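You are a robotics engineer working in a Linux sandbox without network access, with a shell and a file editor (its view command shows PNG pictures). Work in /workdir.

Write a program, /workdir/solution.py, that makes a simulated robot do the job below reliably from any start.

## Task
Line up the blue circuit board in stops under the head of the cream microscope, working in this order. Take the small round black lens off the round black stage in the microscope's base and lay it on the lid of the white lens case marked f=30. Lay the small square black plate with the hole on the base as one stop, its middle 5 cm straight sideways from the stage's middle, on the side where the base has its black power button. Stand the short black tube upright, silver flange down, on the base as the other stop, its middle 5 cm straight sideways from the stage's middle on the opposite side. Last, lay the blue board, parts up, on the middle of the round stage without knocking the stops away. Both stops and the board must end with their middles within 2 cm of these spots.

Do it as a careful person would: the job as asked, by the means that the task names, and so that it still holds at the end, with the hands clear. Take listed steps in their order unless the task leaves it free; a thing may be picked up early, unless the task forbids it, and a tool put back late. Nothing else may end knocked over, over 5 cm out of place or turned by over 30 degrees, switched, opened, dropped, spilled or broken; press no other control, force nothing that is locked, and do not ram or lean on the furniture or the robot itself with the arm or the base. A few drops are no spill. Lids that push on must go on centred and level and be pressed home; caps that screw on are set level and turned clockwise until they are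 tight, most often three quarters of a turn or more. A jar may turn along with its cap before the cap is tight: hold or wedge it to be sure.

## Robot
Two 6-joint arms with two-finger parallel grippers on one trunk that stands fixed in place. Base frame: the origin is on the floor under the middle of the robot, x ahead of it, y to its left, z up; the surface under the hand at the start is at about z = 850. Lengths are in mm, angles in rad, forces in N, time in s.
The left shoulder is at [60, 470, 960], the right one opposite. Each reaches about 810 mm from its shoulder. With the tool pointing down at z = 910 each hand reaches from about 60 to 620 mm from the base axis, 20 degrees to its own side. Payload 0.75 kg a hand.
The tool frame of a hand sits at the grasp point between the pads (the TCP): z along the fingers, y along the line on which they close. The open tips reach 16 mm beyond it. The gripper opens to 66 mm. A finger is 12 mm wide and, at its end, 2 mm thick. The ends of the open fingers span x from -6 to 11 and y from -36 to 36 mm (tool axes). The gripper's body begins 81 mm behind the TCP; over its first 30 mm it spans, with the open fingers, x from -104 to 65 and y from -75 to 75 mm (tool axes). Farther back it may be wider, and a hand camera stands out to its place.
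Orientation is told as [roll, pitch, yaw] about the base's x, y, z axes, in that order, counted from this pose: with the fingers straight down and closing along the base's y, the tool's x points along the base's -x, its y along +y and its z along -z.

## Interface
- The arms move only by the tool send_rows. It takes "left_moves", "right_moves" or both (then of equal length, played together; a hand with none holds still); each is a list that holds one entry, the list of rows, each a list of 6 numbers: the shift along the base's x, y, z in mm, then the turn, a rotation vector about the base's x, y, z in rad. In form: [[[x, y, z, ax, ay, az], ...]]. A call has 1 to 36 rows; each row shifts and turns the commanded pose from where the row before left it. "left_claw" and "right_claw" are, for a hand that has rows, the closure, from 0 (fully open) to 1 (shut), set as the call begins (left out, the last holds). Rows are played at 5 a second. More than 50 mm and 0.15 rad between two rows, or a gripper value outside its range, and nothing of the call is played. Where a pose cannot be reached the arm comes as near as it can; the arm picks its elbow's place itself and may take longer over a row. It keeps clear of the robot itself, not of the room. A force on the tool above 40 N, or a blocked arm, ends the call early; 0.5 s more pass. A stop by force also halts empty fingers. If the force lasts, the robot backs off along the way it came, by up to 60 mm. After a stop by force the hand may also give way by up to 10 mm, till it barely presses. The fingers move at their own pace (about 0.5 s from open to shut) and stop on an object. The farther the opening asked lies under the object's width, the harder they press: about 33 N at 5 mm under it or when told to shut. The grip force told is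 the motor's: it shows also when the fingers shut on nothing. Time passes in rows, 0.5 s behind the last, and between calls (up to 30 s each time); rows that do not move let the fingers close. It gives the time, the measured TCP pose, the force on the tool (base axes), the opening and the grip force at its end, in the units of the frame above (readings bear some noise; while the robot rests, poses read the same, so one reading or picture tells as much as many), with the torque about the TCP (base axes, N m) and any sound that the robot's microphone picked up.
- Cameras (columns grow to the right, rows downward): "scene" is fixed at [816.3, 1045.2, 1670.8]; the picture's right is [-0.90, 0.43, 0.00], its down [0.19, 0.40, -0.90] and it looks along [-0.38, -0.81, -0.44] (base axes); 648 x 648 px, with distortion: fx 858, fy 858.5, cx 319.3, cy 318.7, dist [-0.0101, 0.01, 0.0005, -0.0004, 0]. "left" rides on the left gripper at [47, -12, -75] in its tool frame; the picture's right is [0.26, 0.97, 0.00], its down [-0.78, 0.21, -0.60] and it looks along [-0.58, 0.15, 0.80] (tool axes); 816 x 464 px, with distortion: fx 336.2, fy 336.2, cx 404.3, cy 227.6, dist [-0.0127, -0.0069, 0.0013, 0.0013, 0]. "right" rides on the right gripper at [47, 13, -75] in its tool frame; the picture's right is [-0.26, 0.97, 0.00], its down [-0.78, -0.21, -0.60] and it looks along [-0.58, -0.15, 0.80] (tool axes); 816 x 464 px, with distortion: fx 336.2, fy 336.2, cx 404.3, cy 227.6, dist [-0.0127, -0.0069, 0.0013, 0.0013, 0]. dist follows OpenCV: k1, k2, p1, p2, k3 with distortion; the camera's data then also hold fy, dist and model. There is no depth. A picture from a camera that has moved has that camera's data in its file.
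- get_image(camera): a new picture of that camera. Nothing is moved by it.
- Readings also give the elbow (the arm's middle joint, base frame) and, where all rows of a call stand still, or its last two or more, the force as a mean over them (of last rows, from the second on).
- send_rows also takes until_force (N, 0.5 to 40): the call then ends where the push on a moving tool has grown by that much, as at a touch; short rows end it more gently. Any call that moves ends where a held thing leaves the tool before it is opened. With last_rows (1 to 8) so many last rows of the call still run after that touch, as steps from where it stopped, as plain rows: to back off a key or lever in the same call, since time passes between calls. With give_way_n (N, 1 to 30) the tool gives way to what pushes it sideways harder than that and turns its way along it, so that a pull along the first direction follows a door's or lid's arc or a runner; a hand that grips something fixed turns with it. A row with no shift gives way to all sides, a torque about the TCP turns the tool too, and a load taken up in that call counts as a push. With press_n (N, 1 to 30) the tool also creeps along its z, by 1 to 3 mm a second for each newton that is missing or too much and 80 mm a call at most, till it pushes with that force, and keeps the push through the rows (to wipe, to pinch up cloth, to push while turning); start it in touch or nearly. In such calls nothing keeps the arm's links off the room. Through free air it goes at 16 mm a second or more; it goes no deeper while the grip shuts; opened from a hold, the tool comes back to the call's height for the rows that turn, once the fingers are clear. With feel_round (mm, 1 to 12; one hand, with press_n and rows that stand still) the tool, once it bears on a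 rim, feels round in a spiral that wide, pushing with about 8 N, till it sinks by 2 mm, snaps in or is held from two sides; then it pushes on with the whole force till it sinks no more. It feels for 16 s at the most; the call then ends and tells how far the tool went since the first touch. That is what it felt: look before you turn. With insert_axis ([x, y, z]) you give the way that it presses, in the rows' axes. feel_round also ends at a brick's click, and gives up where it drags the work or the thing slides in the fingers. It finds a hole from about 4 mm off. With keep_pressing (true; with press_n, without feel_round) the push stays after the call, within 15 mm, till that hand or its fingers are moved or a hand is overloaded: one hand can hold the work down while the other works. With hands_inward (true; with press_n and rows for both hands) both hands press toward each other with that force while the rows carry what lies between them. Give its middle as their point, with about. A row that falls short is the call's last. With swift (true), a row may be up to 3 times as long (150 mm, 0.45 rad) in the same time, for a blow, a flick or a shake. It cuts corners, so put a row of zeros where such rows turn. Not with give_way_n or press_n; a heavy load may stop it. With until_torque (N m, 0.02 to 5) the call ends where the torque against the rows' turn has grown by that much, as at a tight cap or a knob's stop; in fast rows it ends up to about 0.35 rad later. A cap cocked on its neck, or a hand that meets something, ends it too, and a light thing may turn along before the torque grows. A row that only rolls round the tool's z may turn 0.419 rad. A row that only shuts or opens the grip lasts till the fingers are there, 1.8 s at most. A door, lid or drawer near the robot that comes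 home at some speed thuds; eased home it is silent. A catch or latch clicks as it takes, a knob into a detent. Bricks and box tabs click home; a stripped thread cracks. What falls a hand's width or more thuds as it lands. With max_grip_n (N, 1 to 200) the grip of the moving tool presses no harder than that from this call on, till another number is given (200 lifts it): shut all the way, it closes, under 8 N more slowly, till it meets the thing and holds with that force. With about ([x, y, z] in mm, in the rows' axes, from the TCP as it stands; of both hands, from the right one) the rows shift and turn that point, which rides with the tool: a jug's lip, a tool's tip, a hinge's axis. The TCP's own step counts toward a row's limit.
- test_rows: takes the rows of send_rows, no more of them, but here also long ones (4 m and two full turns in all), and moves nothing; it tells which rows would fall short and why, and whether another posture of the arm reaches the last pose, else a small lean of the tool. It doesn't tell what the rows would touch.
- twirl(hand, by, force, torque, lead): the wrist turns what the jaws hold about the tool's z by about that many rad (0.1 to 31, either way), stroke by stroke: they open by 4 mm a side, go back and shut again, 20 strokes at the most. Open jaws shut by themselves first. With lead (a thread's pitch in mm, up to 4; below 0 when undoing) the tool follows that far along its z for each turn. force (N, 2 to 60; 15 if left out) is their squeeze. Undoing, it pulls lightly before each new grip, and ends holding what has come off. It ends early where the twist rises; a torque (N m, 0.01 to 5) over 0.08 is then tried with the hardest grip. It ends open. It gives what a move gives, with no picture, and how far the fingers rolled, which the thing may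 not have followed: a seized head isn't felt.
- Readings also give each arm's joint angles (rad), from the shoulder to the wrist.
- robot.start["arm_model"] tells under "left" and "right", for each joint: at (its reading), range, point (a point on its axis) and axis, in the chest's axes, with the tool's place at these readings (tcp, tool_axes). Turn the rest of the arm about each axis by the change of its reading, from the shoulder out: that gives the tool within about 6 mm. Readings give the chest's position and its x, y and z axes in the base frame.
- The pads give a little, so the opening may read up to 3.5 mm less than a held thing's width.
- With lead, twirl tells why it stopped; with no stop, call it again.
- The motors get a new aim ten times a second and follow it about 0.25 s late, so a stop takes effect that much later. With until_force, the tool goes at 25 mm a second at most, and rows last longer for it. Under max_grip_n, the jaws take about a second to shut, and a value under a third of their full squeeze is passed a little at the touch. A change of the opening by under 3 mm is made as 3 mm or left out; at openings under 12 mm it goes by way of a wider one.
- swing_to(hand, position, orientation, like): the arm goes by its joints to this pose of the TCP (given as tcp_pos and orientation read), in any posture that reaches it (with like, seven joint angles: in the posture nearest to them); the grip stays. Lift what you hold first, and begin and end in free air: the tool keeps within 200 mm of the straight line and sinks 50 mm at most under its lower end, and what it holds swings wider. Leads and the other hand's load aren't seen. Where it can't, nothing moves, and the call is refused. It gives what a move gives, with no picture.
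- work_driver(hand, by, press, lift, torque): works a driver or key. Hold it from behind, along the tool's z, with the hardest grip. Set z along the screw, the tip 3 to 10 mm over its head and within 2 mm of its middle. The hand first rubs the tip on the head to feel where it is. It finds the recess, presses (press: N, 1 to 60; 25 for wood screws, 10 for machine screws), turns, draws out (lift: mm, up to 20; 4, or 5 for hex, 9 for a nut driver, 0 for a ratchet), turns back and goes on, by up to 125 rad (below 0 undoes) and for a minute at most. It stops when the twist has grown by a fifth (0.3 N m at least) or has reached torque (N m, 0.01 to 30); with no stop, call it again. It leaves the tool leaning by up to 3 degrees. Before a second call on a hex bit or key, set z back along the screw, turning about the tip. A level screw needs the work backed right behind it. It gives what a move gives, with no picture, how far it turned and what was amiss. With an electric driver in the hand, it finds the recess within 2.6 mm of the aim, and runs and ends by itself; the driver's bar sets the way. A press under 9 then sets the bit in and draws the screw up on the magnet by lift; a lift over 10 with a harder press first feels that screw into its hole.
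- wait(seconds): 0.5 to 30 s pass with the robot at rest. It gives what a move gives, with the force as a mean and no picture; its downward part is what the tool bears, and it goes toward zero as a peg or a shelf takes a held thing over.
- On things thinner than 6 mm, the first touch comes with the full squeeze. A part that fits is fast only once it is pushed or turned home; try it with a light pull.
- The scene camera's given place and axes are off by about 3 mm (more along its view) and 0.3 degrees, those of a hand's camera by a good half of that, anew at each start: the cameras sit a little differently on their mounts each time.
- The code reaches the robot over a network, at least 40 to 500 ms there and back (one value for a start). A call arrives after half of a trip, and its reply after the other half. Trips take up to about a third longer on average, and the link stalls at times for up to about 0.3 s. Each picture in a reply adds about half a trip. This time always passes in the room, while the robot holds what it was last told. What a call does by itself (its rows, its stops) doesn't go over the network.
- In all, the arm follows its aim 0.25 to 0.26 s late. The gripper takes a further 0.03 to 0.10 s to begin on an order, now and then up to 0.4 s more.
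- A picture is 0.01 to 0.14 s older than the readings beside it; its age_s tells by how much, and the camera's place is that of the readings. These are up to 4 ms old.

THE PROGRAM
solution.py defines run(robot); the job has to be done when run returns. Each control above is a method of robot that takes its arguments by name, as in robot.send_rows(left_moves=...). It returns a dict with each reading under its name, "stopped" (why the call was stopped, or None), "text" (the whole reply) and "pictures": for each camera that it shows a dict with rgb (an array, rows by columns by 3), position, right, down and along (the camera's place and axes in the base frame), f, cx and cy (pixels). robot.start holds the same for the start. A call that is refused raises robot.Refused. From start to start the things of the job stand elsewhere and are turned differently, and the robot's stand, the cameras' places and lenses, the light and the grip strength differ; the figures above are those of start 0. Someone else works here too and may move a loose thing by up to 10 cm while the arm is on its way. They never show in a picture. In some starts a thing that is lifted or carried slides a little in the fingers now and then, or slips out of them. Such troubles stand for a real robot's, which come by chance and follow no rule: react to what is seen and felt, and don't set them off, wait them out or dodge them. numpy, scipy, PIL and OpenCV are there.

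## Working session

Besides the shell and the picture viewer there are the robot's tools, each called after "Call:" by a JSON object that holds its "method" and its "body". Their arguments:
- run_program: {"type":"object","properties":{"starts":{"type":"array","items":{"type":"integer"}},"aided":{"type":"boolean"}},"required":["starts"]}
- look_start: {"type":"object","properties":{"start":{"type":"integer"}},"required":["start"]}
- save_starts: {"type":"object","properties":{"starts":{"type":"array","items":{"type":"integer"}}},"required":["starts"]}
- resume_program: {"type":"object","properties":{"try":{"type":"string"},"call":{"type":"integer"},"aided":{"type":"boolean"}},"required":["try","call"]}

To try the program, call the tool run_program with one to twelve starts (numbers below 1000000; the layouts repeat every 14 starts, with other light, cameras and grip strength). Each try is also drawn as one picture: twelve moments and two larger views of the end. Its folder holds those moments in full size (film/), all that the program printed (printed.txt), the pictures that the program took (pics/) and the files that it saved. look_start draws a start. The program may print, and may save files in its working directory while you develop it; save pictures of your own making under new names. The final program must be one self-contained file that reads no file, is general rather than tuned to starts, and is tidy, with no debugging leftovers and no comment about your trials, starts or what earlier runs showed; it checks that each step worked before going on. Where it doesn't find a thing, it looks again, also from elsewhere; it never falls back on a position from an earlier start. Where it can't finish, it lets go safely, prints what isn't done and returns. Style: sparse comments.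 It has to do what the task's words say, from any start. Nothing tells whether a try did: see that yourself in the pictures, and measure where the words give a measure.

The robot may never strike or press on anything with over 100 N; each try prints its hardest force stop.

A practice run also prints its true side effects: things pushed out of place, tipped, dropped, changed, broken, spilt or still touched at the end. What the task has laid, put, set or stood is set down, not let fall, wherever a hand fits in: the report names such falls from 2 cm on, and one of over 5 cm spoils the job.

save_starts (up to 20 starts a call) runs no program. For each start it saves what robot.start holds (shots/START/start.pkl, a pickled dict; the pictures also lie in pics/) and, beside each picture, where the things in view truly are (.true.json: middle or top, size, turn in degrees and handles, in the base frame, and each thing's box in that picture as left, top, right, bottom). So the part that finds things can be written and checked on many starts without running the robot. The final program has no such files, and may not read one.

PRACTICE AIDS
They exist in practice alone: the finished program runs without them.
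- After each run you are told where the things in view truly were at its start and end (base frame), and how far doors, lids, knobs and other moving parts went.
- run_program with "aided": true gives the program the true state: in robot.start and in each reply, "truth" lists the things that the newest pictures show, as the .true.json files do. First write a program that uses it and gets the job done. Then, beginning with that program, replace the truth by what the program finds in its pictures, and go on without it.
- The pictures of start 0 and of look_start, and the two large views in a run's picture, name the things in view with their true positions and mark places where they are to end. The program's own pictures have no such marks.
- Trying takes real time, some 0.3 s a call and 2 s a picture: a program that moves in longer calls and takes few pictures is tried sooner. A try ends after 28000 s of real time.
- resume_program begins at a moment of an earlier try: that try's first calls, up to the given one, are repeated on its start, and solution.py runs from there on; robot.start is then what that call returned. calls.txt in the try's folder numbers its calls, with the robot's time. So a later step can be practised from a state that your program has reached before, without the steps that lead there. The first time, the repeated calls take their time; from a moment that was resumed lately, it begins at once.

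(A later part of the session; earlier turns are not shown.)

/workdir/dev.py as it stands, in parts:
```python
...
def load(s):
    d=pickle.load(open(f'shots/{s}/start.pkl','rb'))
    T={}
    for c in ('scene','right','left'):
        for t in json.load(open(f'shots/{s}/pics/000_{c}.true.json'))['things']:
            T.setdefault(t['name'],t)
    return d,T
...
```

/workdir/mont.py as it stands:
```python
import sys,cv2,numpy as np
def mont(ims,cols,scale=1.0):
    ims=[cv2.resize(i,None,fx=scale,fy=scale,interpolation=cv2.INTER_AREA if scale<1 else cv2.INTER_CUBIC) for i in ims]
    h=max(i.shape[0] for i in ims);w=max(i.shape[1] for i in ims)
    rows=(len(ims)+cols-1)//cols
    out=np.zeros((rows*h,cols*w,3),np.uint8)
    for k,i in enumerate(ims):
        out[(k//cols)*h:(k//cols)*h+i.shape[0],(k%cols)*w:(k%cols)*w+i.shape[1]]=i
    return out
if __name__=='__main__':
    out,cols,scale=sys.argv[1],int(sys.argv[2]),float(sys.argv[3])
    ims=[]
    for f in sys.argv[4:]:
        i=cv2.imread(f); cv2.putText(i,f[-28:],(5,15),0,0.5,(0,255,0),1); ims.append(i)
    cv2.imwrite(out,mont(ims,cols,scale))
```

```bash
cd /workdir && cat src/j_job.py hook.py lk.py dev.py
```

```text
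# ---------------------------------------------------------------- the job

STEPS = (LENS, PLATE, TUBE, BOARD)
STOP_OFFSET = 52.0
TRAVEL, CARRY, APPROACH, CREEP = 30, 18, 10, 4
SURE = 0.72


class Job:
    def __init__(self, robot):
        self.robot, self.rng = robot, np.random.default_rng(0)
        self.things, self.arms, self.arm = {}, [], None
        self.button_side = 1.0

    # ---- what is where

    def others(self, *left_out):
        return [thing for kind, thing in self.things.items() if kind not in left_out]

    def space(self, arm, kind=None):
        """The room for moving about or, given a kind, for handling it."""
        pedestal = post(85, -200, 75, *arm.shoulder[:2])
        other = next(a for a in self.arms if a is not arm)
        p, R, wrist, elbow = forward(other.shoulder, PARKED if other is self.arm else other.joints)
        limb = np.vstack([p + hand_balls(other.side, OPEN)[:, :3] @ R.T, wrist, elbow, other.shoulder])
        fixed = UPPER_WORKS + GEAR + [pedestal, Solid(limb.min(0) - 20, limb.max(0) + 20)]
        if kind is None:
            return Space(arm, fixed + [BASE, Solid((-2000, -2000, -500), (2000, 2000, TABLE + 30))] + self.others())
        case = [self.things[CASE]] if kind is LENS and CASE in self.things else []
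        return Space(arm, fixed + self.others(kind, *[thing.kind for thing in case]), FLOOR + case)

    def look(self):
        return self.arm.look([solid.points for solid in UPPER_WORKS] + [thing.points() for thing in self.others(LENS)])

    def sight(self, view, kind, middle, reach):
        """The thing of this kind within reach of the middle and level with it, or None."""
        hidden_by = [solid.points for solid in UPPER_WORKS + ([BASE] if middle[2] < -1 else [])]
        sure, thing = locate(view, kind, middle, reach, hidden_by)
        if sure < SURE or any(other.gap(thing.place + 4 * UP) < 8 for other in self.others(kind, CASE)):
            return None
        return thing

    def levels(self, kind):
        """Where a thing may stand, as the middle and the reach of each place."""
        places = [(np.array([-100, 0, TABLE]), 500.0)]
        if kind is not CASE:
            places.append((np.zeros(3), 140.0))
        if kind is LENS and CASE in self.things:
            places.append((self.goal(LENS).place, 35.0))
        return places[::-1]

    def search(self, kinds, near=None):
        """Looks over the bench, first round the given place, until these kinds are found."""
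        points = lattice(np.arange(-290, 100, 30), np.arange(-420, 421, 30), [TABLE])
        points[BASE.gap(points) < 0, 2] = 0
        points = points[gap_to(GEAR + UPPER_WORKS, points) > 0]
        weights = np.exp(-np.square(points[:, 1] / 330) - np.square(np.maximum(points[:, 0] + 60, 0) / 90))
        if near is not None:
            weights = 0.02 * weights + np.exp(-np.square(norm(points[:, :2] - near[:2]) / 100))
        for _ in range(14):
            if all(kind in self.things for kind in kinds):
                return
            view = self.look_at(points, weights)
            self.take_stock(view)
            weights = weights * np.where(in_sight(view, view.place[None], view.axes[None], points)[0], 0.1, 1)

    def take_stock(self, view):
        for kind in (CASE, PLATE, TUBE, BOARD, LENS):
            for middle, reach in self.levels(kind):
                if kind not in self.things and (thing := self.sight(view, kind, middle, reach)):
                    self.things[kind] = thing

    def look_at(self, points, weights=None, arms=None):
        weights = np.ones(len(points)) if weights is None else weights
        options = []
        for arm in arms or self.arms:
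            worth, q = self.space(arm).vantage(points, weights, self.margin(arm), self.rng)
            options.append((worth - 0.15 * (arm is not self.arm), arm, q))
        _, arm, q = max(options, key=lambda option: option[0])
        if q is None:
            raise Trouble("found no place to look from")
        if arms is None:
            self.use(arm)
        self.travel(arm, q)
        return self.look()

    # ---- getting about

    @staticmethod
    def margin(arm):
        return 25 if arm.anchored else 55

    def travel(self, arm, q):
        if arm.width < OPEN - 1:
            arm.grip(OPEN)
        arm.follow(self.space(arm).transit(q, self.margin(arm), self.rng), TRAVEL)

    def use(self, arm):
        """Parks the other arm, and has this one find the stage if it has not yet."""
        if self.arm not in (None, arm):
            self.travel(self.arm, PARKED)
        self.arm = arm
        ground = lattice((-220, -170), (-80, 0, 80), [TABLE])
        points = np.vstack([post(STAGE_RADIUS, 0, 0).points, ground])
        for _ in range(5):
            if arm.anchored:
                return
            view = self.look_at(points, arms=[arm])
            if arm.calibration.records:
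                self.take_stock(view)
        raise Trouble(f"the {arm.side} hand's camera did not find the stage")

    def set_out(self):
        spots = spot_stage(View(self.robot.start["pictures"]["scene"]), np.arange(380, 860, 3.0), np.arange(-850, 850, 3.0))
        stage = spots[0][1]
        self.arms = sorted((Arm(self.robot, side, stage) for side in SIDE), key=lambda arm: norm(arm.shoulder))
        for arm in self.arms[::-1]:
            self.travel(arm, PARKED)
        self.use(self.arms[0])

    # ---- moving a thing

    def goal(self, kind):
        if kind is LENS:
            return Thing(LENS, self.things[CASE].place + CASE.height * UP)
        if kind is BOARD:
            return Thing(BOARD, np.zeros(3), np.pi)
        side = self.button_side if kind is PLATE else -self.button_side
        return Thing(kind, np.array([0, side * STOP_OFFSET, 0]), side * np.pi / 2)

    def in_place(self, kind, tolerance=8):
        if kind not in self.things or kind is LENS and CASE not in self.things:
            return False
        return norm(self.things[kind].place - self.goal(kind).place) < tolerance

    def plan(self, kind):
        thing, goal = self.things[kind], self.goal(kind)
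        spaces = [self.space(arm, kind) for arm in self.arms]
        options = [direct_plan(space, thing, goal, heading_costs(kind)) for space in spaces]
        worth, plan = max(options, key=lambda pair: pair[0] + 3 * (pair[1] is not None and pair[1].arm is self.arm))
        if plan is None or plan.merit < 2:
            spots = lattice((-160, -200, -240), np.arange(-240, 241, 60), [TABLE])
            spots = spots[gap_to(self.others() + [BASE], spots + 5 * UP) > 55]
            spots = spots[np.argsort(norm(spots - (thing.place + goal.place) / 2))]
            other_worth, other = relay_plan(spaces, thing, goal, spots[:10])
            if other is not None and other_worth > worth + 4:
                plan = other
        if plan is None:
            raise Trouble(f"found no way to move the {kind.name}")
        return plan

    def approach(self, kind):
        """Hovers by the thing and looks at it, until the plan is made for where it is now."""
        for _ in range(4):
            plan = self.plan(kind)
            self.use(plan.arm)
            hover = self.space(plan.arm, kind).way_in(plan.pose(plan.thing), kind)[1]
            self.travel(plan.arm, joints_at(plan.arm, hover))
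            seen = self.sight(self.look(), kind, plan.thing.place, 125)
            if seen is None:
                self.things.pop(kind)
                self.search([kind], plan.thing.place)
                if kind not in self.things:
                    raise Trouble(f"lost sight of the {kind.name}")
                continue
            turn = wrap(seen.yaw - plan.thing.yaw, kind.period or 1e-6)
            self.things[kind] = seen = replace(seen, yaw=plan.thing.yaw + turn)
            if norm(seen.place - plan.thing.place) < 10 and abs(turn) < 0.2:
                plan.thing = seen
                plan.merit = rate(self.space(plan.arm, kind), plan)
                if plan.merit > 0:
                    return plan
        raise Trouble(f"could not get at the {kind.name}")

    def pick(self, plan):
        arm, kind, pose = plan.arm, plan.thing.kind, plan.pose(plan.thing)
        hover = self.space(arm, kind).way_in(pose, kind)[1]
        arm.grip(kind.opening)
        way = route(arm, hover, shifted(pose, RISE))
        arm.follow(way, APPROACH)
        arm.settle(way[-1], 2)
        arm.follow(route(arm, shifted(pose, RISE), shifted(pose, 3)), CREEP)
        arm.follow(route(arm, shifted(pose, 3), pose), CREEP)
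        arm.settle(joints_at(arm, pose), 1.2)
        arm.grip(0)
        self.check_grip(plan)

    def check_grip(self, plan):
        if not -6 < plan.arm.width - plan.thing.kind.grip_width < 4:
            raise Trouble(f"the {plan.thing.kind.name} is not in the grip")

    def carry(self, plan):
        arm, kind, load = plan.arm, plan.thing.kind, plan.load
        space, start = self.space(arm, kind), plan.pose(plan.thing)
        gate = space.way_out(start, plan.thing.place[2], kind.grip_width, load)[1]
        del self.things[kind]
        arm.follow(route(arm, start, shifted(start, RISE), gate), APPROACH)
        self.check_grip(plan)
        next_gate = space.way_out(plan.pose(plan.goal), plan.goal.place[2], kind.grip_width, load)[1]
        arm.follow(space.way_across(gate, next_gate, kind.grip_width, load)[1], CARRY)
        self.check_grip(plan)
        return next_gate

    def put_down(self, plan, gate):
        arm, kind = plan.arm, plan.thing.kind
        self.look()
        pose = plan.pose(plan.goal)
        way = route(arm, gate, shifted(pose, RISE))
        arm.follow(way, APPROACH)
        arm.settle(way[-1], 1.5)
        self.check_grip(plan)
        arm.follow(route(arm, shifted(pose, RISE), shifted(pose, -1.5)), CREEP, touching=True)
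        arm.grip(kind.opening)
        hover = self.space(arm, kind).way_in(pose, kind)[1]
        arm.follow(route(arm, pose, shifted(pose, RISE), hover), APPROACH)
        arm.grip(OPEN)
        seen = self.sight(self.look(), kind, plan.goal.place, 30)
        if seen is not None:
            self.things[kind] = seen
        else:
            self.search([kind], plan.goal.place)

    def move(self, kind):
        for _ in range(4):
            self.search([kind, CASE] if kind is LENS else [kind])
            if self.in_place(kind):
                return
            plan = self.approach(kind)
            self.pick(plan)
            self.put_down(plan, self.carry(plan))
        raise Trouble(f"the {kind.name} is not in its place")

    def work(self):
        self.set_out()
        self.search([CASE, *STEPS])
        for kind in STEPS:
            self.move(kind)
        self.travel(self.arm, PARKED)


def run(robot):
    Job(robot).work()


# ======== development hook
import pickle, time, traceback
np.set_printoptions(precision=1, suppress=True, linewidth=200)
NAME = {LENS: 'mounted lens', CASE: 'lens case', PLATE: 'cage plate', TUBE: 'post holder', BOARD: 'photodiode board'}
LOG, TRUE, EV = [], {}, []
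CHEAT = False
def note(*a): EV.append(' '.join(map(str, a)))
def true_thing(k):
    t = TRUE.get(NAME[k])
    if t is None or 'microscope stage' not in TRUE: return None
    y = np.radians(t['yaw']); p = np.r_[t['centre'][:2], t['foot_top_z'][0]] - np.array(TRUE['microscope stage']['top'])
    return Thing(k, p - 4.5 * heading(y) * (k is TUBE), y)
class Spy:
    def __init__(s, r): s.r = r; s.start = r.start; s.Refused = r.Refused; s.n = 0; s.t = 0; s.see(r.start)
    def see(s, o):
        s.fresh = [t['name'] for t in o.get('truth') or []]
        for t in o.get('truth') or []: TRUE[t['name']] = t
    def __getattr__(s, n):
        def f(**k):
            o = getattr(s.r, n)(**k); s.n += 1; s.last = o; s.t = o.get('time', s.t)
            if n == 'get_image': s.see(o); s.pic = o['pictures']
            if o.get('stopped'): note('STOP', s.n, o['stopped'])
            return o
        return f
def wrapm(cls, name, after=None, before=None):
    g = getattr(cls, name)
    def f(*a, **k):
        if before: before(*a, **k)
        r = g(*a, **k)
        return after(r, *a, **k) if after else r
    setattr(cls, name, f)
def a_look(v, arm, *a):
    rec = arm.calibration.records; R = arm.robot
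    new = bool(rec) and rec[-1][0] is arm.reading
    note(' look', len(LOG), 'call', R.n, arm.side[0], 'cam', v.place.round(), 'grid' * (new and rec[-1][1] is not None), 'stage' * (new and rec[-1][2] is not None), 'w', arm.width)
    pic = dict(R.pic[arm.side]); pic['rgb'] = cv2.imencode('.png', pic['rgb'], [cv2.IMWRITE_PNG_COMPRESSION, 1])[1]
    LOG.append(dict(pic=pic, place=v.place.copy(), axes=v.axes.copy(), side=arm.side, width=arm.width, mount=arm.calibration.mount, reading=arm.reading,
                    truth={n: TRUE[n] for n in R.fresh}, stage=TRUE.get('microscope stage'), call=R.n))
    return v
wrapm(Arm, 'look', a_look)
def a_sight(t, job, view, kind, middle, reach):
    tt = true_thing(kind)
    if t is not None:
        note('   see', kind.name, t.place, round(np.degrees(t.yaw)), *(['err', t.place - tt.place, round(np.degrees(wrap(t.yaw - tt.yaw, kind.period or 1e-6)))] if tt else []))
    elif reach < 130 and reach != 35: note('   MISS', kind.name, middle, reach, tt and tt.place)
    if CHEAT and tt is not None:
        there = abs(tt.place[2] - middle[2]) < 5 and norm(tt.place - middle) < reach and NAME[kind] in job.robot.fresh
        if not there: return None
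        if t is None and reach >= 130: return None
        if t is None or norm(t.place - tt.place) > 6: return tt
        if kind.period and abs(wrap(t.yaw - tt.yaw, kind.period)) > .2: return replace(t, yaw=tt.yaw)
    return t
wrapm(Job, 'sight', a_sight)
def a_follow(r, arm, path, pace, touching=False):
    o = arm.robot.last; q = np.array(path)[-1]
    note('  go', arm.robot.n, 't%.0f' % arm.robot.t, 'pace', pace, 'miss', arm.miss(q), np.degrees(arm.joints - q), 'F', np.array(o[arm.side + '_contact_force']).round(), 'bend %.2f' % (q[2] - ELBOW_BEND), 'w', arm.width)
wrapm(Arm, 'follow', a_follow)
wrapm(Arm, 'grip', lambda r, arm, w: note('  grip', arm.robot.n, w, '->', arm.width, arm.robot.last[arm.side + '_gripper_force']))
def a_plan(p, job, kind):
    note('PLAN', kind.name, p.arm.side, 'm%.1f' % p.merit, 'tilt %.0f az %.0f>%.0f' % tuple(np.degrees([p.tilt, wrap(p.thing.yaw + p.grip_turn), wrap(p.goal.yaw + p.grip_turn)])), p.thing.place, '>', p.goal.place)
    return p
wrapm(Job, 'plan', a_plan)
_init = Trouble.__init__
def t_init(s, *a): note('TROUBLE', *a); _init(s, *a)
Trouble.__init__ = t_init
_run = run
def run(robot):
    spy = Spy(robot); t0 = time.process_time()
    try: _run(spy)
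    except Exception: note(traceback.format_exc()); print(traceback.format_exc()[-700:])
    open('events.txt', 'w').write('\n'.join(EV) + '\n'); pickle.dump(LOG, open('looks.pkl', 'wb'))
    print('calls', spy.n, 'looks', len(LOG), 't %.0f cpu %.0f' % (spy.t, time.process_time() - t0), [e[:60] for e in EV if e.startswith(('TROUBLE', 'STOP'))][:6], 'miss', sum('MISS' in e for e in EV))
import sys,pickle,cv2,numpy as np
from lib import *
from dev import mont,gam
def views(run):
    for r in pickle.load(open(f'{run}/looks.pkl','rb')):
        p=dict(r['pic']);p['rgb']=cv2.imdecode(p['rgb'],1);v=View(p);v.hide_fingers(r['mount'],r['width']);v.place,v.axes=r['place'],r['axes'];yield r,v
if __name__=='__main__':
    idx=[int(a) for a in sys.argv[4:]];ims=[]
    for i,(r,v) in enumerate(views(sys.argv[1])):
        if idx and i not in idx: continue
        im=gam(v.rgb[...,::-1].astype(np.uint8),.7).copy();cv2.putText(im,str(i),(5,25),0,.9,(0,255,0),2);ims.append(im)
    cv2.imwrite('v/a.png',mont(ims,int(sys.argv[2]),float(sys.argv[3])))
import json,pickle,numpy as np,cv2
from mont import mont
def load(s):
    d=pickle.load(open(f'shots/{s}/start.pkl','rb'))
    T={}
    for c in ('scene','right','left'):
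        for t in json.load(open(f'shots/{s}/pics/000_{c}.true.json'))['things']:
            T.setdefault(t['name'],t)
    return d,T
def Rof(p): 
    R=np.array([p['right'],p['down'],p['along']],float)
    u,_,vt=np.linalg.svd(R); return u@vt
def proj(p,X):
    X=np.asarray(X,float).reshape(-1,3)
    c=(X-np.array(p['position']))@Rof(p).T
    x,y=c[:,0]/c[:,2],c[:,1]/c[:,2]
    k1,k2,p1,p2,k3=p['dist']; r=x*x+y*y; g=1+k1*r+k2*r*r
    xd=x*g+2*p1*x*y+p2*(r+2*x*x); yd=y*g+p1*(r+2*y*y)+2*p2*x*y
    return np.c_[p['f']*xd+p['cx'],p['fy']*yd+p['cy']]
def virtual(p,target,fov_mm,n,up=(0,0,1)):
    """re-render the picture as a camera looking at target, upright"""
    o=np.array(p['position'],float); a=np.array(target,float)-o; D=np.linalg.norm(a); a/=D
    r=np.cross(a,up); r/=np.linalg.norm(r); dn=np.cross(a,r)
    f=n*D/fov_mm
    u,v=np.meshgrid(np.arange(n)-n/2,np.arange(n)-n/2)
    X=o+(a*f+u[...,None]*r+v[...,None]*dn)
    m=proj(p,X).reshape(n,n,2).astype(np.float32)
    im=cv2.remap(np.ascontiguousarray(p['rgb'][...,::-1]),m[...,0],m[...,1],cv2.INTER_CUBIC)
    return im,dict(position=o,right=r,down=dn,along=a,f=f,fy=f,cx=n/2,cy=n/2,dist=np.zeros(5))
def line(im,p,P,col=(0,255,0),closed=False):
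    q=proj(p,P); cv2.polylines(im,[np.round(q*16).astype(np.int32)],closed,col,1,cv2.LINE_AA,4)
def box(im,p,lo,hi,R=np.eye(3),t=np.zeros(3),col=(0,255,0)):
    c=np.array([[x,y,z] for x in(lo[0],hi[0]) for y in(lo[1],hi[1]) for z in(lo[2],hi[2])],float)@R.T+t
    for a,b in[(0,1),(2,3),(4,5),(6,7),(0,2),(1,3),(4,6),(5,7),(0,4),(1,5),(2,6),(3,7)]: line(im,p,c[[a,b]],col)
def circ(im,p,c,r,n=(0,0,1),col=(0,255,0)):
    n=np.array(n,float);n/=np.linalg.norm(n);a=np.cross(n,[0.3,1,0.01]);a/=np.linalg.norm(a);b=np.cross(n,a)
    t=np.linspace(0,2*np.pi,40)[:,None]; line(im,p,np.array(c)+r*(np.cos(t)*a+np.sin(t)*b),col)
def gam(im,g=0.6): return (255*(im/255.)**g).astype(np.uint8)
```

```bash
cd /workdir && ls runs runs/007_start5 && cat runs/007_start5/events.txt && cat t3.py p2.py && cat shots/0/pics/000_scene.true.json | head -120
```

```text
runs:
003_start11
004_start0
004_start10
004_start12
004_start6
004_start7
005_start5
006_start5
007_start5

runs/007_start5:
calls.txt
events.txt
film
film.png
looks.pkl
pics
printed.txt
solution.py
  go 1 t3 pace 30 miss [ 1.8  1.3 -0.5] [ 0.7  0.4 -0.1 -0.3 -0.1  0.5] F [10.  2. 10.] bend 1.60 w 66.0
  go 2 t5 pace 30 miss [0.9 0.2 0.1] [-0.1  0.3 -0.2  0.1  0.2  0.1] F [9. 2. 8.] bend 1.60 w 66.0
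  go 3 t12 pace 30 miss [-2.2  0.  -3.3] [ 0.5  0.1  0.8 -0.9 -0.1  0.9] F [-0. -2.  5.] bend 1.66 w 66.0
 look 0 call 4 r cam [-161.  -95.  159.] grid stage w 66.0
   see tube [-201.7  -56.   -62. ] 85 err [0.6 0.5 0. ] -1
   see lens [0.2 0.7 0. ] 0 err [0.2 0.7 0. ] 0
  go 5 t16 pace 30 miss [-1.  -1.9  1.8] [-0.1 -0.5  0.2  0.  -0.  -0. ] F [ -2.  -4. -10.] bend 1.25 w 66.0
 look 1 call 6 r cam [-186.  -66.  302.] grid stage w 66.0
   see plate [-157.8   81.2  -62. ] 4 err [0.2 0.2 0. ] 0
  go 7 t20 pace 30 miss [-1.6  0.7 -1.3] [ 0.1  0.2 -0.1  0.2  0.4  0. ] F [-10. -20.  -6.] bend 1.01 w 66.0
 look 2 call 8 r cam [-249.   91.  217.] grid stage w 66.0
   see lens case [-168.5  213.6  -62. ] 60 err [0.5 0.6 0. ] 0
  go 9 t24 pace 30 miss [ 0.2 -1.5 -0.6] [-0.1  0.2  0.2 -0.3  0.2 -0.1] F [ 9. 13.  4.] bend 1.72 w 66.0
 look 3 call 10 r cam [-252.  -97.  224.] grid stage w 66.0
   see board [-133.  -299.8  -62. ] 0 err [-0.  -0.8  0. ] -180
PLAN lens right m3.5 tilt 49 az -55>-30 [0.2 0.7 0. ] > [-168.5  213.6  -41. ]
  go 11 t29 pace 30 miss [-0.1  0.7  1.8] [ 0.1 -0.1 -0.1 -0.2 -0.  -0.1] F [-26. -25.  -5.] bend 0.46 w 66.0
 look 4 call 12 r cam [-56.  59. 142.] grid stage w 66.0
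   MISS lens [0.2 0.7 0. ] 125 [0. 0. 0.]
  grip 13 52 -> 51.9 0.0
  go 14 t35 pace 10 miss [-0.5 -0.2 -0.9] [-0.  -0.3  0.7  0.1 -0.4  0.4] F [26. 22. -1.] bend 0.61 w 51.9
  go 15 t37 pace 4 miss [ 0.3 -0.1 -0.2] [-0.   0.4 -0.6 -0.1  0.4 -0.3] F [2. 2. 4.] bend 0.62 w 51.9
  go 16 t39 pace 4 miss [ 0.9 -1.   0.6] [-0.   0.1 -0.1 -0.5  0.1  0. ] F [-14. -12.   3.] bend 0.63 w 51.9
  go 17 t40 pace 4 miss [-0.3  0.5  1.2] [-0.  -0.1 -0.2  0.3  0.1 -0.1] F [24. 22. -0.] bend 0.63 w 51.9
  go 18 t42 pace 4 miss [-0.  -0.8  0.8] [-0.1 -0.2  0.2 -0.  -0.   0.1] F [2. 2. 5.] bend 0.63 w 51.9
  grip 19 0 -> 28.2 32.7
  go 20 t48 pace 10 miss [-0.1  0.5 -3.3] [ 0.   0.6 -0.5  0.2  0.3 -0.4] F [19. 19. -2.] bend 1.02 w 28.2
  go 21 t52 pace 18 miss [-0.7  0.7  2.6] [ 0.1 -0.5  0.5 -0.2 -0.3  0.6] F [-12. -31.  -3.] bend 0.60 w 28.2
 look 5 call 22 r cam [-207.  221.  122.] grid  w 28.2
  go 23 t55 pace 10 miss [1.7 0.9 1.9] [-0.2  0.1 -0.7  0.2  0.1 -0.2] F [2. 7. 5.] bend 0.69 w 28.2
  go 24 t57 pace 4 miss [0.7 1.2 0.1] [-0.   0.2 -0.5  0.1 -0.  -0.3] F [11. 25. -3.] bend 0.69 w 28.2
  go 25 t59 pace 4 miss [-0.1  0.   2.1] [ 0.1 -0.3  0.3 -0.4 -0.  -0. ] F [2. 8. 7.] bend 0.70 w 28.2
  grip 26 52 -> 52.2 0.1
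  go 27 t64 pace 10 miss [-0.3  0.3 -1. ] [ 0.  -0.1  0.4  0.1 -0.3  0. ] F [ 8. 18. -3.] bend 0.59 w 52.2
  grip 28 66.0 -> 66.0 0.1
 look 6 call 29 r cam [-223.  231.  111.] grid  w 66.0
   see lens [-169.5  213.3  -41. ] 0 err [0.5 0.3 0. ] 0
PLAN plate right m12.0 tilt 40 az 4>-10 [-157.8   81.2  -62. ] > [ 0. 52.  0.]
  go 30 t70 pace 30 miss [-0.3 -0.1 -3.7] [ 0.   0.4  0.1 -0.1 -0.2 -0.3] F [ 8. 14. -4.] bend 1.77 w 66.0
 look 7 call 31 r cam [-198.   67.   90.] grid  w 66.0
   see plate [-158.9   81.4  -62. ] 4 err [-0.9  0.4  0. ] 0
  grip 32 60 -> 60.0 0.1
  go 33 t75 pace 10 miss [1.3 0.8 3.8] [-0.1 -0.4 -0.1 -0.2 -0.2  0.2] F [-10. -12.   3.] bend 1.76 w 60.0
  go 34 t77 pace 4 miss [-1.  -0.4 -1.5] [ 0.1  0.1  0.1 -0.   0.   0.2] F [3. 2. 5.] bend 1.76 w 60.0
  go 35 t79 pace 4 miss [-0.   0.4  0.6] [ 0.  -0.1 -0.   0.1 -0.1 -0.1] F [2. 4. 6.] bend 1.76 w 60.0
  go 36 t81 pace 4 miss [ 0.8 -0.2  1.4] [-0.1 -0.2 -0.  -0.1 -0.1  0.1] F [0. 3. 9.] bend 1.77 w 60.0
  go 37 t83 pace 4 miss [ 0.8 -0.1  1.3] [-0.1 -0.1 -0.  -0.1 -0.  -0. ] F [ 0. -3.  5.] bend 1.77 w 60.3
  go 38 t84 pace 4 miss [ 0.8 -0.1  1.3] [-0.1 -0.1 -0.1  0.2 -0.  -0.4] F [ 1. -2.  5.] bend 1.77 w 60.3
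  go 39 t86 pace 4 miss [ 0.7 -0.1  1.2] [-0.  -0.1  0.1 -0.7 -0.1  0.5] F [2. 3. 9.] bend 1.77 w 60.3
  go 40 t88 pace 4 miss [0.6 0.2 1.3] [ 0.  -0.1 -0.1 -0.3  0.2  0.4] F [ -8. -12.   6.] bend 1.77 w 59.7
  grip 41 0 -> 38.7 32.7
  go 42 t93 pace 10 miss [-1.3 -0.2 -5.8] [-0.   0.6 -0.1  0.9  0.1 -0.7] F [  0.  -2. -10.] bend 1.68 w 38.7
  go 43 t96 pace 18 miss [0.3 1.  1.4] [ 0.  -0.1  0.1 -0.2 -0.3  0.1] F [-13. -13.  -0.] bend 1.38 w 38.7
 look 8 call 44 r cam [-92.  44. 123.] grid stage w 38.7
  go 45 t99 pace 10 miss [-1.2 -0.6  1.4] [ 0.  -0.4  0.5 -0.1 -0.2  0.1] F [-17. -14.  -1.] bend 1.11 w 38.7
  go 46 t101 pace 4 miss [-0.7 -0.4  0.9] [ 0.  -0.3  0.3 -0.1 -0.1  0.2] F [-16. -14.  -1.] bend 1.11 w 38.7
  go 47 t103 pace 4 miss [ 1.8 -0.7  3.4] [-0.  -0.  -0.4 -0.5  0.4  0.1] F [ 5.  6. 10.] bend 1.13 w 38.7
  grip 48 60 -> 59.4 0.0
  go 49 t108 pace 10 miss [ 0.8  0.6 -2.6] [ 0.1  0.7 -0.7 -0.   0.6 -0.1] F [17. 15. -2.] bend 1.22 w 59.7
  grip 50 66.0 -> 65.7 0.0
 look 9 call 51 r cam [-67.  53. 142.] grid stage w 65.7
   see plate [ 2.4 52.4  0. ] 80 err [1.4 0.4 0. ] 0
PLAN tube right m12.0 tilt 30 az 115>30 [-201.7  -56.   -62. ] > [  0. -52.   0.]
  go 53 t121 pace 30 miss [0.  0.1 0.8] [-0.2  0.  -0.   0.4  0.2 -0.2] F [2. 1. 4.] bend 1.63 w 65.7
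 look 10 call 54 r cam [-180.  -74.  107.] grid  w 65.7
   see tube [-201.2  -56.9  -62. ] 85 err [ 1.1 -0.4  0. ] -1
  grip 55 52 -> 51.9 0.1
  go 56 t126 pace 10 miss [ 0.4  0.  -0.2] [-0.1  0.2 -0.2  0.1  0.3 -0.2] F [5. 0. 6.] bend 1.72 w 51.9
  go 57 t128 pace 4 miss [-0.4 -1.   0.6] [ 0.  -0.3  0.2 -0.3 -0.2  0.2] F [4. 0. 6.] bend 1.72 w 51.9
  go 58 t130 pace 4 miss [ 0.2  0.7 -1.8] [ 0.1  0.4 -0.1 -0.  -0.   0.1] F [4. 1. 6.] bend 1.73 w 51.9
  go 59 t132 pace 4 miss [-1.2 -0.1 -2. ] [-0.1  0.2  0.3  0.3 -0.2 -0.6] F [16.  4. -5.] bend 1.73 w 51.9
  go 60 t134 pace 4 miss [-0.1 -0.7 -0.4] [ 0.   0.1 -0.1 -0.3  0.2  0.4] F [ -2.  -1. -10.] bend 1.73 w 51.9
  grip 61 0 -> 23.4 32.9
  go 62 t139 pace 10 miss [-0.5  0.2 -0.3] [ 0.1  0.1 -0.1 -0.1  0.2  0.1] F [ 4.  1. -6.] bend 1.61 w 23.4
  go 63 t146 pace 18 miss [-0.1 -0.3  2.1] [ 0.1 -0.2 -0.2 -0.4  0.3  0.1] F [-12.  -5.  -2.] bend 1.59 w 23.4
 look 11 call 64 r cam [-69. -65. 139.] grid  w 23.4
  go 65 t149 pace 10 miss [-0.6  0.3 -0.8] [0.  0.  0.1 0.1 0.  0. ] F [-20.  -6.  -4.] bend 1.30 w 23.4
  go 66 t151 pace 4 miss [ 1.2 -0.7  1.8] [-0.1 -0.  -0.2  0.   0.1 -0. ] F [7. 2. 9.] bend 1.32 w 23.1
  grip 67 52 -> 52.2 0.0
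  go 68 t156 pace 10 miss [-0.4 -1.1 -3.1] [-0.1  0.1  0.4  0.1 -0.2 -0.1] F [ -1.   0. -10.] bend 1.30 w 52.2
  grip 69 66.0 -> 66.0 0.0
 look 12 call 70 r cam [-16. -77. 167.] grid  w 66.0
   see tube [  0.9 -51.9   0. ] 4 err [0.4 0.4 0. ] 0
PLAN board right m7.3 tilt 43 az 35>35 [-133.  -299.8  -62. ] > [0. 0. 0.]
  go 71 t163 pace 30 miss [-0.   0.3 -1.3] [ 0.   0.3 -0.1 -0.2  0.1  0.1] F [13. -7. -4.] bend 2.05 w 66.0
 look 13 call 72 r cam [-187. -334.   92.] grid  w 66.0
   see board [-131.8 -298.   -62. ] 0 err [1.2 1.  0. ] -180
  grip 73 34 -> 33.9 0.0
  go 74 t168 pace 10 miss [-0.4 -0.5  0.5] [-0.1 -0.2  0.3  0.4 -0.3 -0.4] F [ 2. -3.  6.] bend 2.07 w 33.9
  go 75 t170 pace 4 miss [-0.4 -0.3 -0.3] [ 0.  -0.  -0.  -0.3 -0.   0.1] F [ 0. -2.  6.] bend 2.08 w 33.9
  go 76 t172 pace 4 miss [ 0.3 -0.1  1.2] [-0.  -0.2 -0.1 -0.1  0.1  0.5] F [-0. -2.  8.] bend 2.08 w 33.9
  go 77 t174 pace 4 miss [ 0.4 -0.   0.8] [-0.  -0.1 -0.   0.1  0.1  0.1] F [-4.  2.  9.] bend 2.08 w 33.9
  grip 78 0 -> 10.5 32.3
  go 79 t179 pace 10 miss [ 0.2  0.5 -3.4] [-0.   0.7 -0.   0.3  0.2 -0.6] F [  0.   2. -11.] bend 1.99 w 10.5
  go 80 t185 pace 18 miss [-0.  -0.   0.8] [-0.2 -0.  -0.1  0.9  0.4 -1.1] F [-13.  -6.  -0.] bend 1.80 w 10.5
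 look 14 call 81 r cam [-107.  -26.  126.] grid  w 10.5
  go 82 t189 pace 10 miss [-0.9 -0.3  1.9] [ 0.1 -0.4  0.4 -0.7 -0.5  0.9] F [-16.  -6.  -2.] bend 1.54 w 10.5
  go 83 t190 pace 4 miss [ 1.3  0.1 -1.1] [-0.2  0.4 -0.4  0.6  0.3 -0.7] F [-16.  -5.   0.] bend 1.54 w 10.5
  go 84 t192 pace 4 miss [-0.9 -1.2 -3.4] [ 0.   0.2  0.3 -0.5 -0.2  0.3] F [18.  6. -3.] bend 1.54 w 10.5
  go 85 t194 pace 4 miss [ 0.6 -0.1  0.3] [ 0.1  0.1 -0.2 -0.9  0.1  0.8] F [-4. -2. -9.] bend 1.54 w 10.5
  go 86 t196 pace 4 miss [ 1.  -0.   3.3] [-0.  -0.2 -0.1  0.1 -0.1 -0.1] F [3. 1. 7.] bend 1.56 w 10.5
  grip 87 34 -> 34.5 0.5
  go 88 t201 pace 10 miss [ 0.4  0.3 -1.8] [-0.1  0.3 -0.1  0.7  0.2 -1.2] F [16.  6. -4.] bend 1.68 w 34.5
  grip 89 66.0 -> 66.0 0.0
 look 15 call 90 r cam [-73. -51. 145.] grid stage w 66.0
   see board [ 4.6 -4.5  0. ] 4 err [1.6 0.5 0. ] 180
  go 91 t210 pace 30 miss [ 1.  -1.5 -2.9] [-0.4  0.3  0.4 -0.1 -0.2 -0.5] F [  2.   2. -11.] bend 1.60 w 66.0
from lib import *
from dev import load,mont,gam
import pickle,time,sys
np.set_printoptions(precision=1,suppress=True,linewidth=200)
NAME={LENS:'mounted lens',CASE:'lens case',PLATE:'cage plate',TUBE:'post holder',BOARD:'photodiode board'}
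def truth(T,S):
    o={}
    for k,n in NAME.items():
        if n in T:
            t=T[n];y=np.radians(t['yaw']);p=np.r_[t['centre'][:2],t['foot_top_z'][0]]-S
            if k is TUBE:p=p-4.5*heading(y)
            o[k]=Thing(k,p,y)
    return o
def draw(im,v,t,col):
    _,uv,n=outline(v,t)
    for u in uv: cv2.circle(im,tuple(np.round(u*8).astype(int)),6,col,-1,cv2.LINE_AA,3)
if __name__=='__main__':
  for s in map(int,sys.argv[1:]):
    D=pickle.load(open(f'runs/004_start{s}/log.pkl','rb'));side=D['side'];S=D['S'];TT=truth(load(s)[1],S);cal=Calibration(side,np.r_[S[:2]+[9,-7],0]);co,cR=camera_mount(side);ims=[]
    P=[b for b in D['log'] if 'pic' in b][::2]
    for b in P:
        t0=time.time();v=View(b['pic']);R=v.axes@cR.T;q=inverse(SHOULDER[side],v.place+912*UP-R@co,R)
        m=fit_fingers(v,side,65.9)
        if m is not None:cal.mounts.append(m)
        v.hide_fingers(cal.mount,66);v.place,v.axes=cal.camera(q);pred=v.place.copy();g=fit_grid(v)
        if g is not None: v.axes=g.axes;v.place=np.r_[v.place[:2],g.place[2]]
        up=[u.points for u in UPPER_WORKS]
        sc,st=locate(v,STAGE,np.zeros(3),60,up);ray=(st.place-v.place)@v.axes if sc>.5 else None
        t1=time.time();cal.learn(q,g,ray);v.place,v.axes=cal.camera(q);t2=time.time()
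        o=f'{len(ims)} h{v.place[2]+62:.0f} jump{v.place-pred} st{sc:.2f}';im=gam(b['pic']['rgb'][...,::-1]).copy()
        for k,t in TT.items():
            sc,f=locate(v,k,np.zeros(3),30,up) if k is LENS else locate(v,k,np.r_[v.place[:2],TABLE],400,up+[BASE.points])
            vis=v.shows(v.project(t.points()),v.clear_of(up+[BASE.points]*(k is not LENS))).mean()
            if f is None: o+=f' | {k.name[-4:]} v{vis:.1f} -'*(vis>.3);continue
            e=norm(f.place-t.place)
            if vis>.3 or sc>.4:o+=f' | {k.name[-4:]} v{vis:.1f} s{sc:.2f} e{e:.1f}'+(f' y{np.degrees(wrap(f.yaw-t.yaw,k.period)):.0f}' if k.period and e<10 else '')
            if sc>.4:draw(im,v,f,(0,255,0) if e<8 else (0,0,255))
        print(o);ims.append(im)
    print(t1-t0,t2-t1,time.time()-t2)
    cv2.imwrite('v/a.png',mont(ims[:12],3,.8))
from lib import *
from dev import load
from t3 import truth
import time,sys
np.set_printoptions(precision=1,suppress=True,linewidth=200)
class FR:
    def __init__(s,d): s.start=d
print(forward(SHOULDER['left'],PARKED)[0])
for s in range(14):
    d,T=load(s);S=np.array(T['microscope stage']['top']);TT=truth(T,S);arms=[Arm(FR(d),c,np.r_[S[:2],0]) for c in SIDE]
    goals={LENS:Thing(LENS,TT[CASE].place+21*UP),PLATE:Thing(PLATE,np.array([0,52,0.])),TUBE:Thing(TUBE,np.array([0,-52,0.]),-np.pi/2),BOARD:Thing(BOARD,np.zeros(3),np.pi)}
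    o=f'{s}';t0=time.time()
    for k,g in goals.items():
        r=[]
        for a in arms:
            ob=UPPER_WORKS+GEAR+[t for kk,t in TT.items() if kk is not k and not(k is LENS and kk is CASE)]
            r.append(best_plan(Space(a,ob,FLOOR+[TT[CASE]]*(k is LENS)),TT[k],g,heading_costs(k)))
        w,p=max(r,key=lambda x:x[0])
        if p is None: o+=f' | {k.name} NONE';TT[k]=g;continue
        o+=f' | {k.name} {p.arm.side[0]} w{w:.1f} m{p.merit:.1f} t{np.degrees(p.tilt):.0f} az{np.degrees(wrap(p.thing.yaw+p.grip_turn)):.0f}>{np.degrees(wrap(p.goal.yaw+p.grip_turn)):.0f} y{np.degrees(wrap(p.goal.yaw-g.yaw,k.period or 1e-6)):.0f}';TT[k]=p.goal
    print(o,'%.1fs'%(time.time()-t0))
{"time_s": 0.0, "things": [{"name": "mounted lens", "centre": [550.0, -300.0, 918.0], "size": [29.0, 29.0, 13.0], "yaw": -180.0, "tilt": 0, "foot_top_z": [912.0, 925.0], "box": [118, 358, 136, 373]}, {"name": "lens case", "centre": [511.0, -108.0, 861.0], "size": [55.0, 55.0, 21.0], "yaw": 86.0, "tilt": 0, "foot_top_z": [850.0, 871.0], "box": [163, 427, 203, 461]}, {"name": "cage plate", "centre": [290.0, -236.0, 854.0], "size": [40.0, 40.0, 9.0], "yaw": -12.0, "tilt": 0, "foot_top_z": [850.0, 859.0], "box": [264, 374, 289, 390]}, {"name": "microscope stage", "top": [550.0, -300.0, 912.0], "size": [100.0, 100.0], "yaw": -90.0}, {"name": "post holder", "centre": [319.0, -307.0, 869.0], "size": [40.0, 31.0, 38.0], "yaw": -65.0, "tilt": 0, "foot_top_z": [850.0, 888.0], "box": [238, 351, 259, 374]}, {"name": "photodiode board", "centre": [371.0, -537.0, 858.0], "size": [70.0, 45.0, 17.0], "yaw": -180.0, "tilt": 0, "foot_top_z": [850.0, 867.0], "box": [167, 316, 205, 334]}, {"name": "microscope head", "centre": [576.0, -300.0, 1120.0], "moves": "slides", "axis": [0.0, 0.0, 1.0], "now": 23.8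, "shut_open": [0.0, 24.0], "box": [52, 175, 154, 318]}, {"name": "microscope zoom knob", "centre": [600.0, -252.0, 1110.0], "handles": [[600.0, -251.0, 1110.0]], "moves": "turns", "axis": [0.0, -1.0, 0.0], "pivot": [600.0, -262.0, 1110.0], "now": 0.0, "shut_open": [0.0, 120.0], "box": [80, 270, 102, 292]}, {"name": "stereo microscope power button", "centre": [447.0, -230.0, 878.0], "handles": [[444.0, -230.0, 878.0]], "moves": "slides", "axis": [1.0, 0.0, 0.0], "now": -0.0, "shut_open": [0.0, 2.0]}, {"name": "stereo microscope", "centre": [580.0, -300.0, 1016.0], "size": [190.0, 260.0, 332.0], "yaw": -90.0, "tilt": 0, "foot_top_z": [850.0, 1182.0], "box": [23, 232, 200, 439]}, {"name": "microscope focus knob", "centre": [680.0, -337.0, 1000.0], "handles": [[680.0, -339.0, 1000.0]], "moves": "turns", "axis": [0.0, 1.0, 0.0], "pivot": [680.0, -328.0, 1000.0], "now": 297.3, "shut_open": [0.0, 300.0]}, {"name": "fibre holder", "centre": [590.0, -560.0, 858.0], "size": [40.0, 26.0, 16.0], "yaw": 180.0, "tilt": 0, "foot_top_z": [850.0, 866.0], "box": [68, 333, 95, 347]}]}
```

View /workdir/start0/pics/000_scene.png

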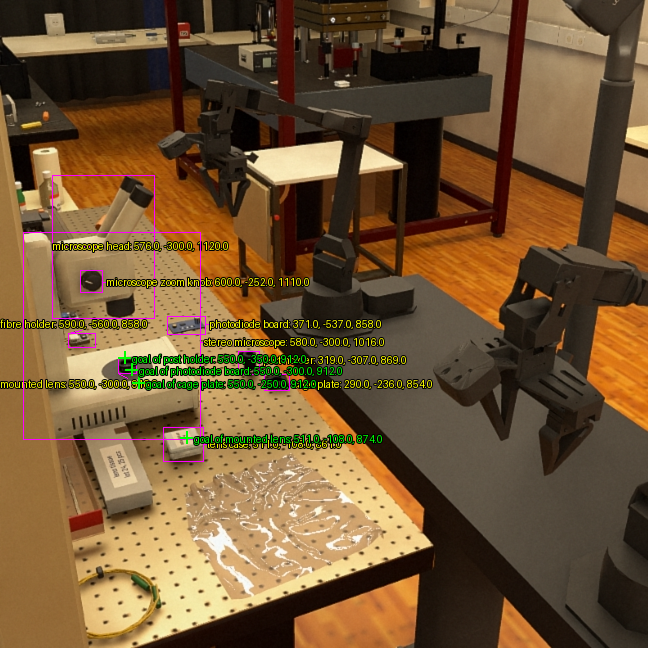

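```bash
cd /workdir && python3 lk.py runs/007_start5 3 0.7 0 1 2 3 4 5 6 9 11 12 13 15 && python3 - <<'E'
from dev import load
import numpy as np
for s in range(40):
    d,T=load(s);S=np.array(T['microscope stage']['top'])
    o=f'{s} S{S[:2]}'
    for n in ('lens case','cage plate','post holder','photodiode board','fibre holder','stereo microscope power button'):
        if n in T: t=T[n]; o+=f" {n[-5:]} {(np.array(t['centre'])-S)[:2].round().astype(int)}{t.get('yaw','')}"
    if s<16 or s in(28,29):print(o)
print(set(n for s in range(40) for n in load(s)[1]))
E
```

```text
0 S[ 550. -300.]  case [-39 192]86.0 plate [-260   64]-12.0 older [-231   -7]-65.0 board [-179 -237]-180.0 older [  40 -260]180.0 utton [-103   70]
1 S[ 600. -350.]  case [-206  220]36.0 plate [-151   48]24.0 older [ -80 -142]-173.0 board [-172 -219]-180.0 utton [-103   70]
2 S[ 500. -550.]  case [-77 243]154.0 plate [-73 142]36.0 older [-199 -196]148.0 board [-222 -272]-180.0 utton [-103   70]
3 S[ 550. -100.]  case [-51 166]71.0 plate [-201  195]147.0 older [-189   17]-58.0 board [-171 -259]180.0 older [  40 -260]180.0 utton [-103   70]
4 S[550. 100.]  case [-69 234]-132.0 plate [-191  -10]-142.0 older [-267   22]159.0 board [-100 -146]-180.0 older [  40 -260]180.0 utton [-103   70]
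5 S[ 600. -250.]  case [-169  213]-30.0 plate [-158   81]-86.0 older [-202  -52]86.0 board [-133 -299]-180.0 utton [-103   70]
6 S[ 700. -550.]  case [-169  116]-107.0 plate [-247  178]110.0 older [-238   26]113.0 board [-237 -168]-180.0 utton [-103   70]
7 S[550.   0.]  case [-252  231]-90.0 plate [-231   14]-173.0 older [-246  -74]65.0 board [ -54 -172]180.0 older [  40 -260]180.0 utton [-103   70]
8 S[ 600. -450.]  case [-262  231]160.0 plate [-229  -20]-82.0 older [-198  -86]-134.0 board [-144 -255]-180.0 utton [-103   70]
9 S[550.   0.]  case [-117  187]56.0 plate [-222   71]-78.0 older [-182 -171]24.0 board [ -81 -169]180.0 older [  40 -260]180.0 utton [-103   70]
10 S[600. 150.]  case [-198  197]-7.0 plate [-145  -86]49.0 older [ -52 -134]-64.0 board [ -41 -233]180.0 older [  40 -260]180.0 utton [-103   70]
11 S[500. -50.]  case [-226  137]150.0 plate [-177   18]-14.0 older [-245   44]85.0 board [-184 -143]-180.0 older [  40 -260]180.0 utton [-103   70]
12 S[550. 600.]  case [-201  198]-92.0 plate [-128  169]-51.0 older [-199 -124]-164.0 board [-213 -200]-180.0 older [  40 -260]180.0 utton [-103   70]
13 S[700. 350.]  case [-164  135]152.0 plate [-220   57]141.0 older [-239 -170]165.0 board [ -68 -208]-180.0
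14 S[ 550. -300.]  case [-39 192]86.0 plate [-260   64]-12.0 older [-231   -7]-65.0 board [-179 -237]-180.0
15 S[ 600. -350.]  case [-206  220]36.0 plate [-151   48]24.0 older [ -80 -142]-173.0 board [-172 -219]-180.0 older [  40 -260]180.0 utton [-103   70]
28 S[ 550. -300.]  case [-39 192]86.0 plate [-260   64]-12.0 older [-231   -7]-65.0 board [-179 -237]180.0 utton [-103   70]
29 S[ 600. -350.]  case [-206  220]35.0 plate [-151   48]24.0 older [ -80 -142]-173.0 board [-172 -219]180.0 utton [-103   70]
{'sleeved splice', 'splicer wind cover', 'mounted lens', 'lens case', 'fibre holder', 'microscope head', 'stereo microscope power button', 'parts box', 'microscope zoom knob', 'swab tray', 'photodiode board', 'fusion splicer splice button', 'sleeve oven lid', 'fusion splicer power button', 'microscope focus knob', 'post holder', 'cage plate', 'plastic wrapping film', 'fusion splicer heat button', 'hand power meter power button', 'stereo microscope', 'hex driver', 'microscope stage', 'fusion splicer', 'cleaning swab'}
```

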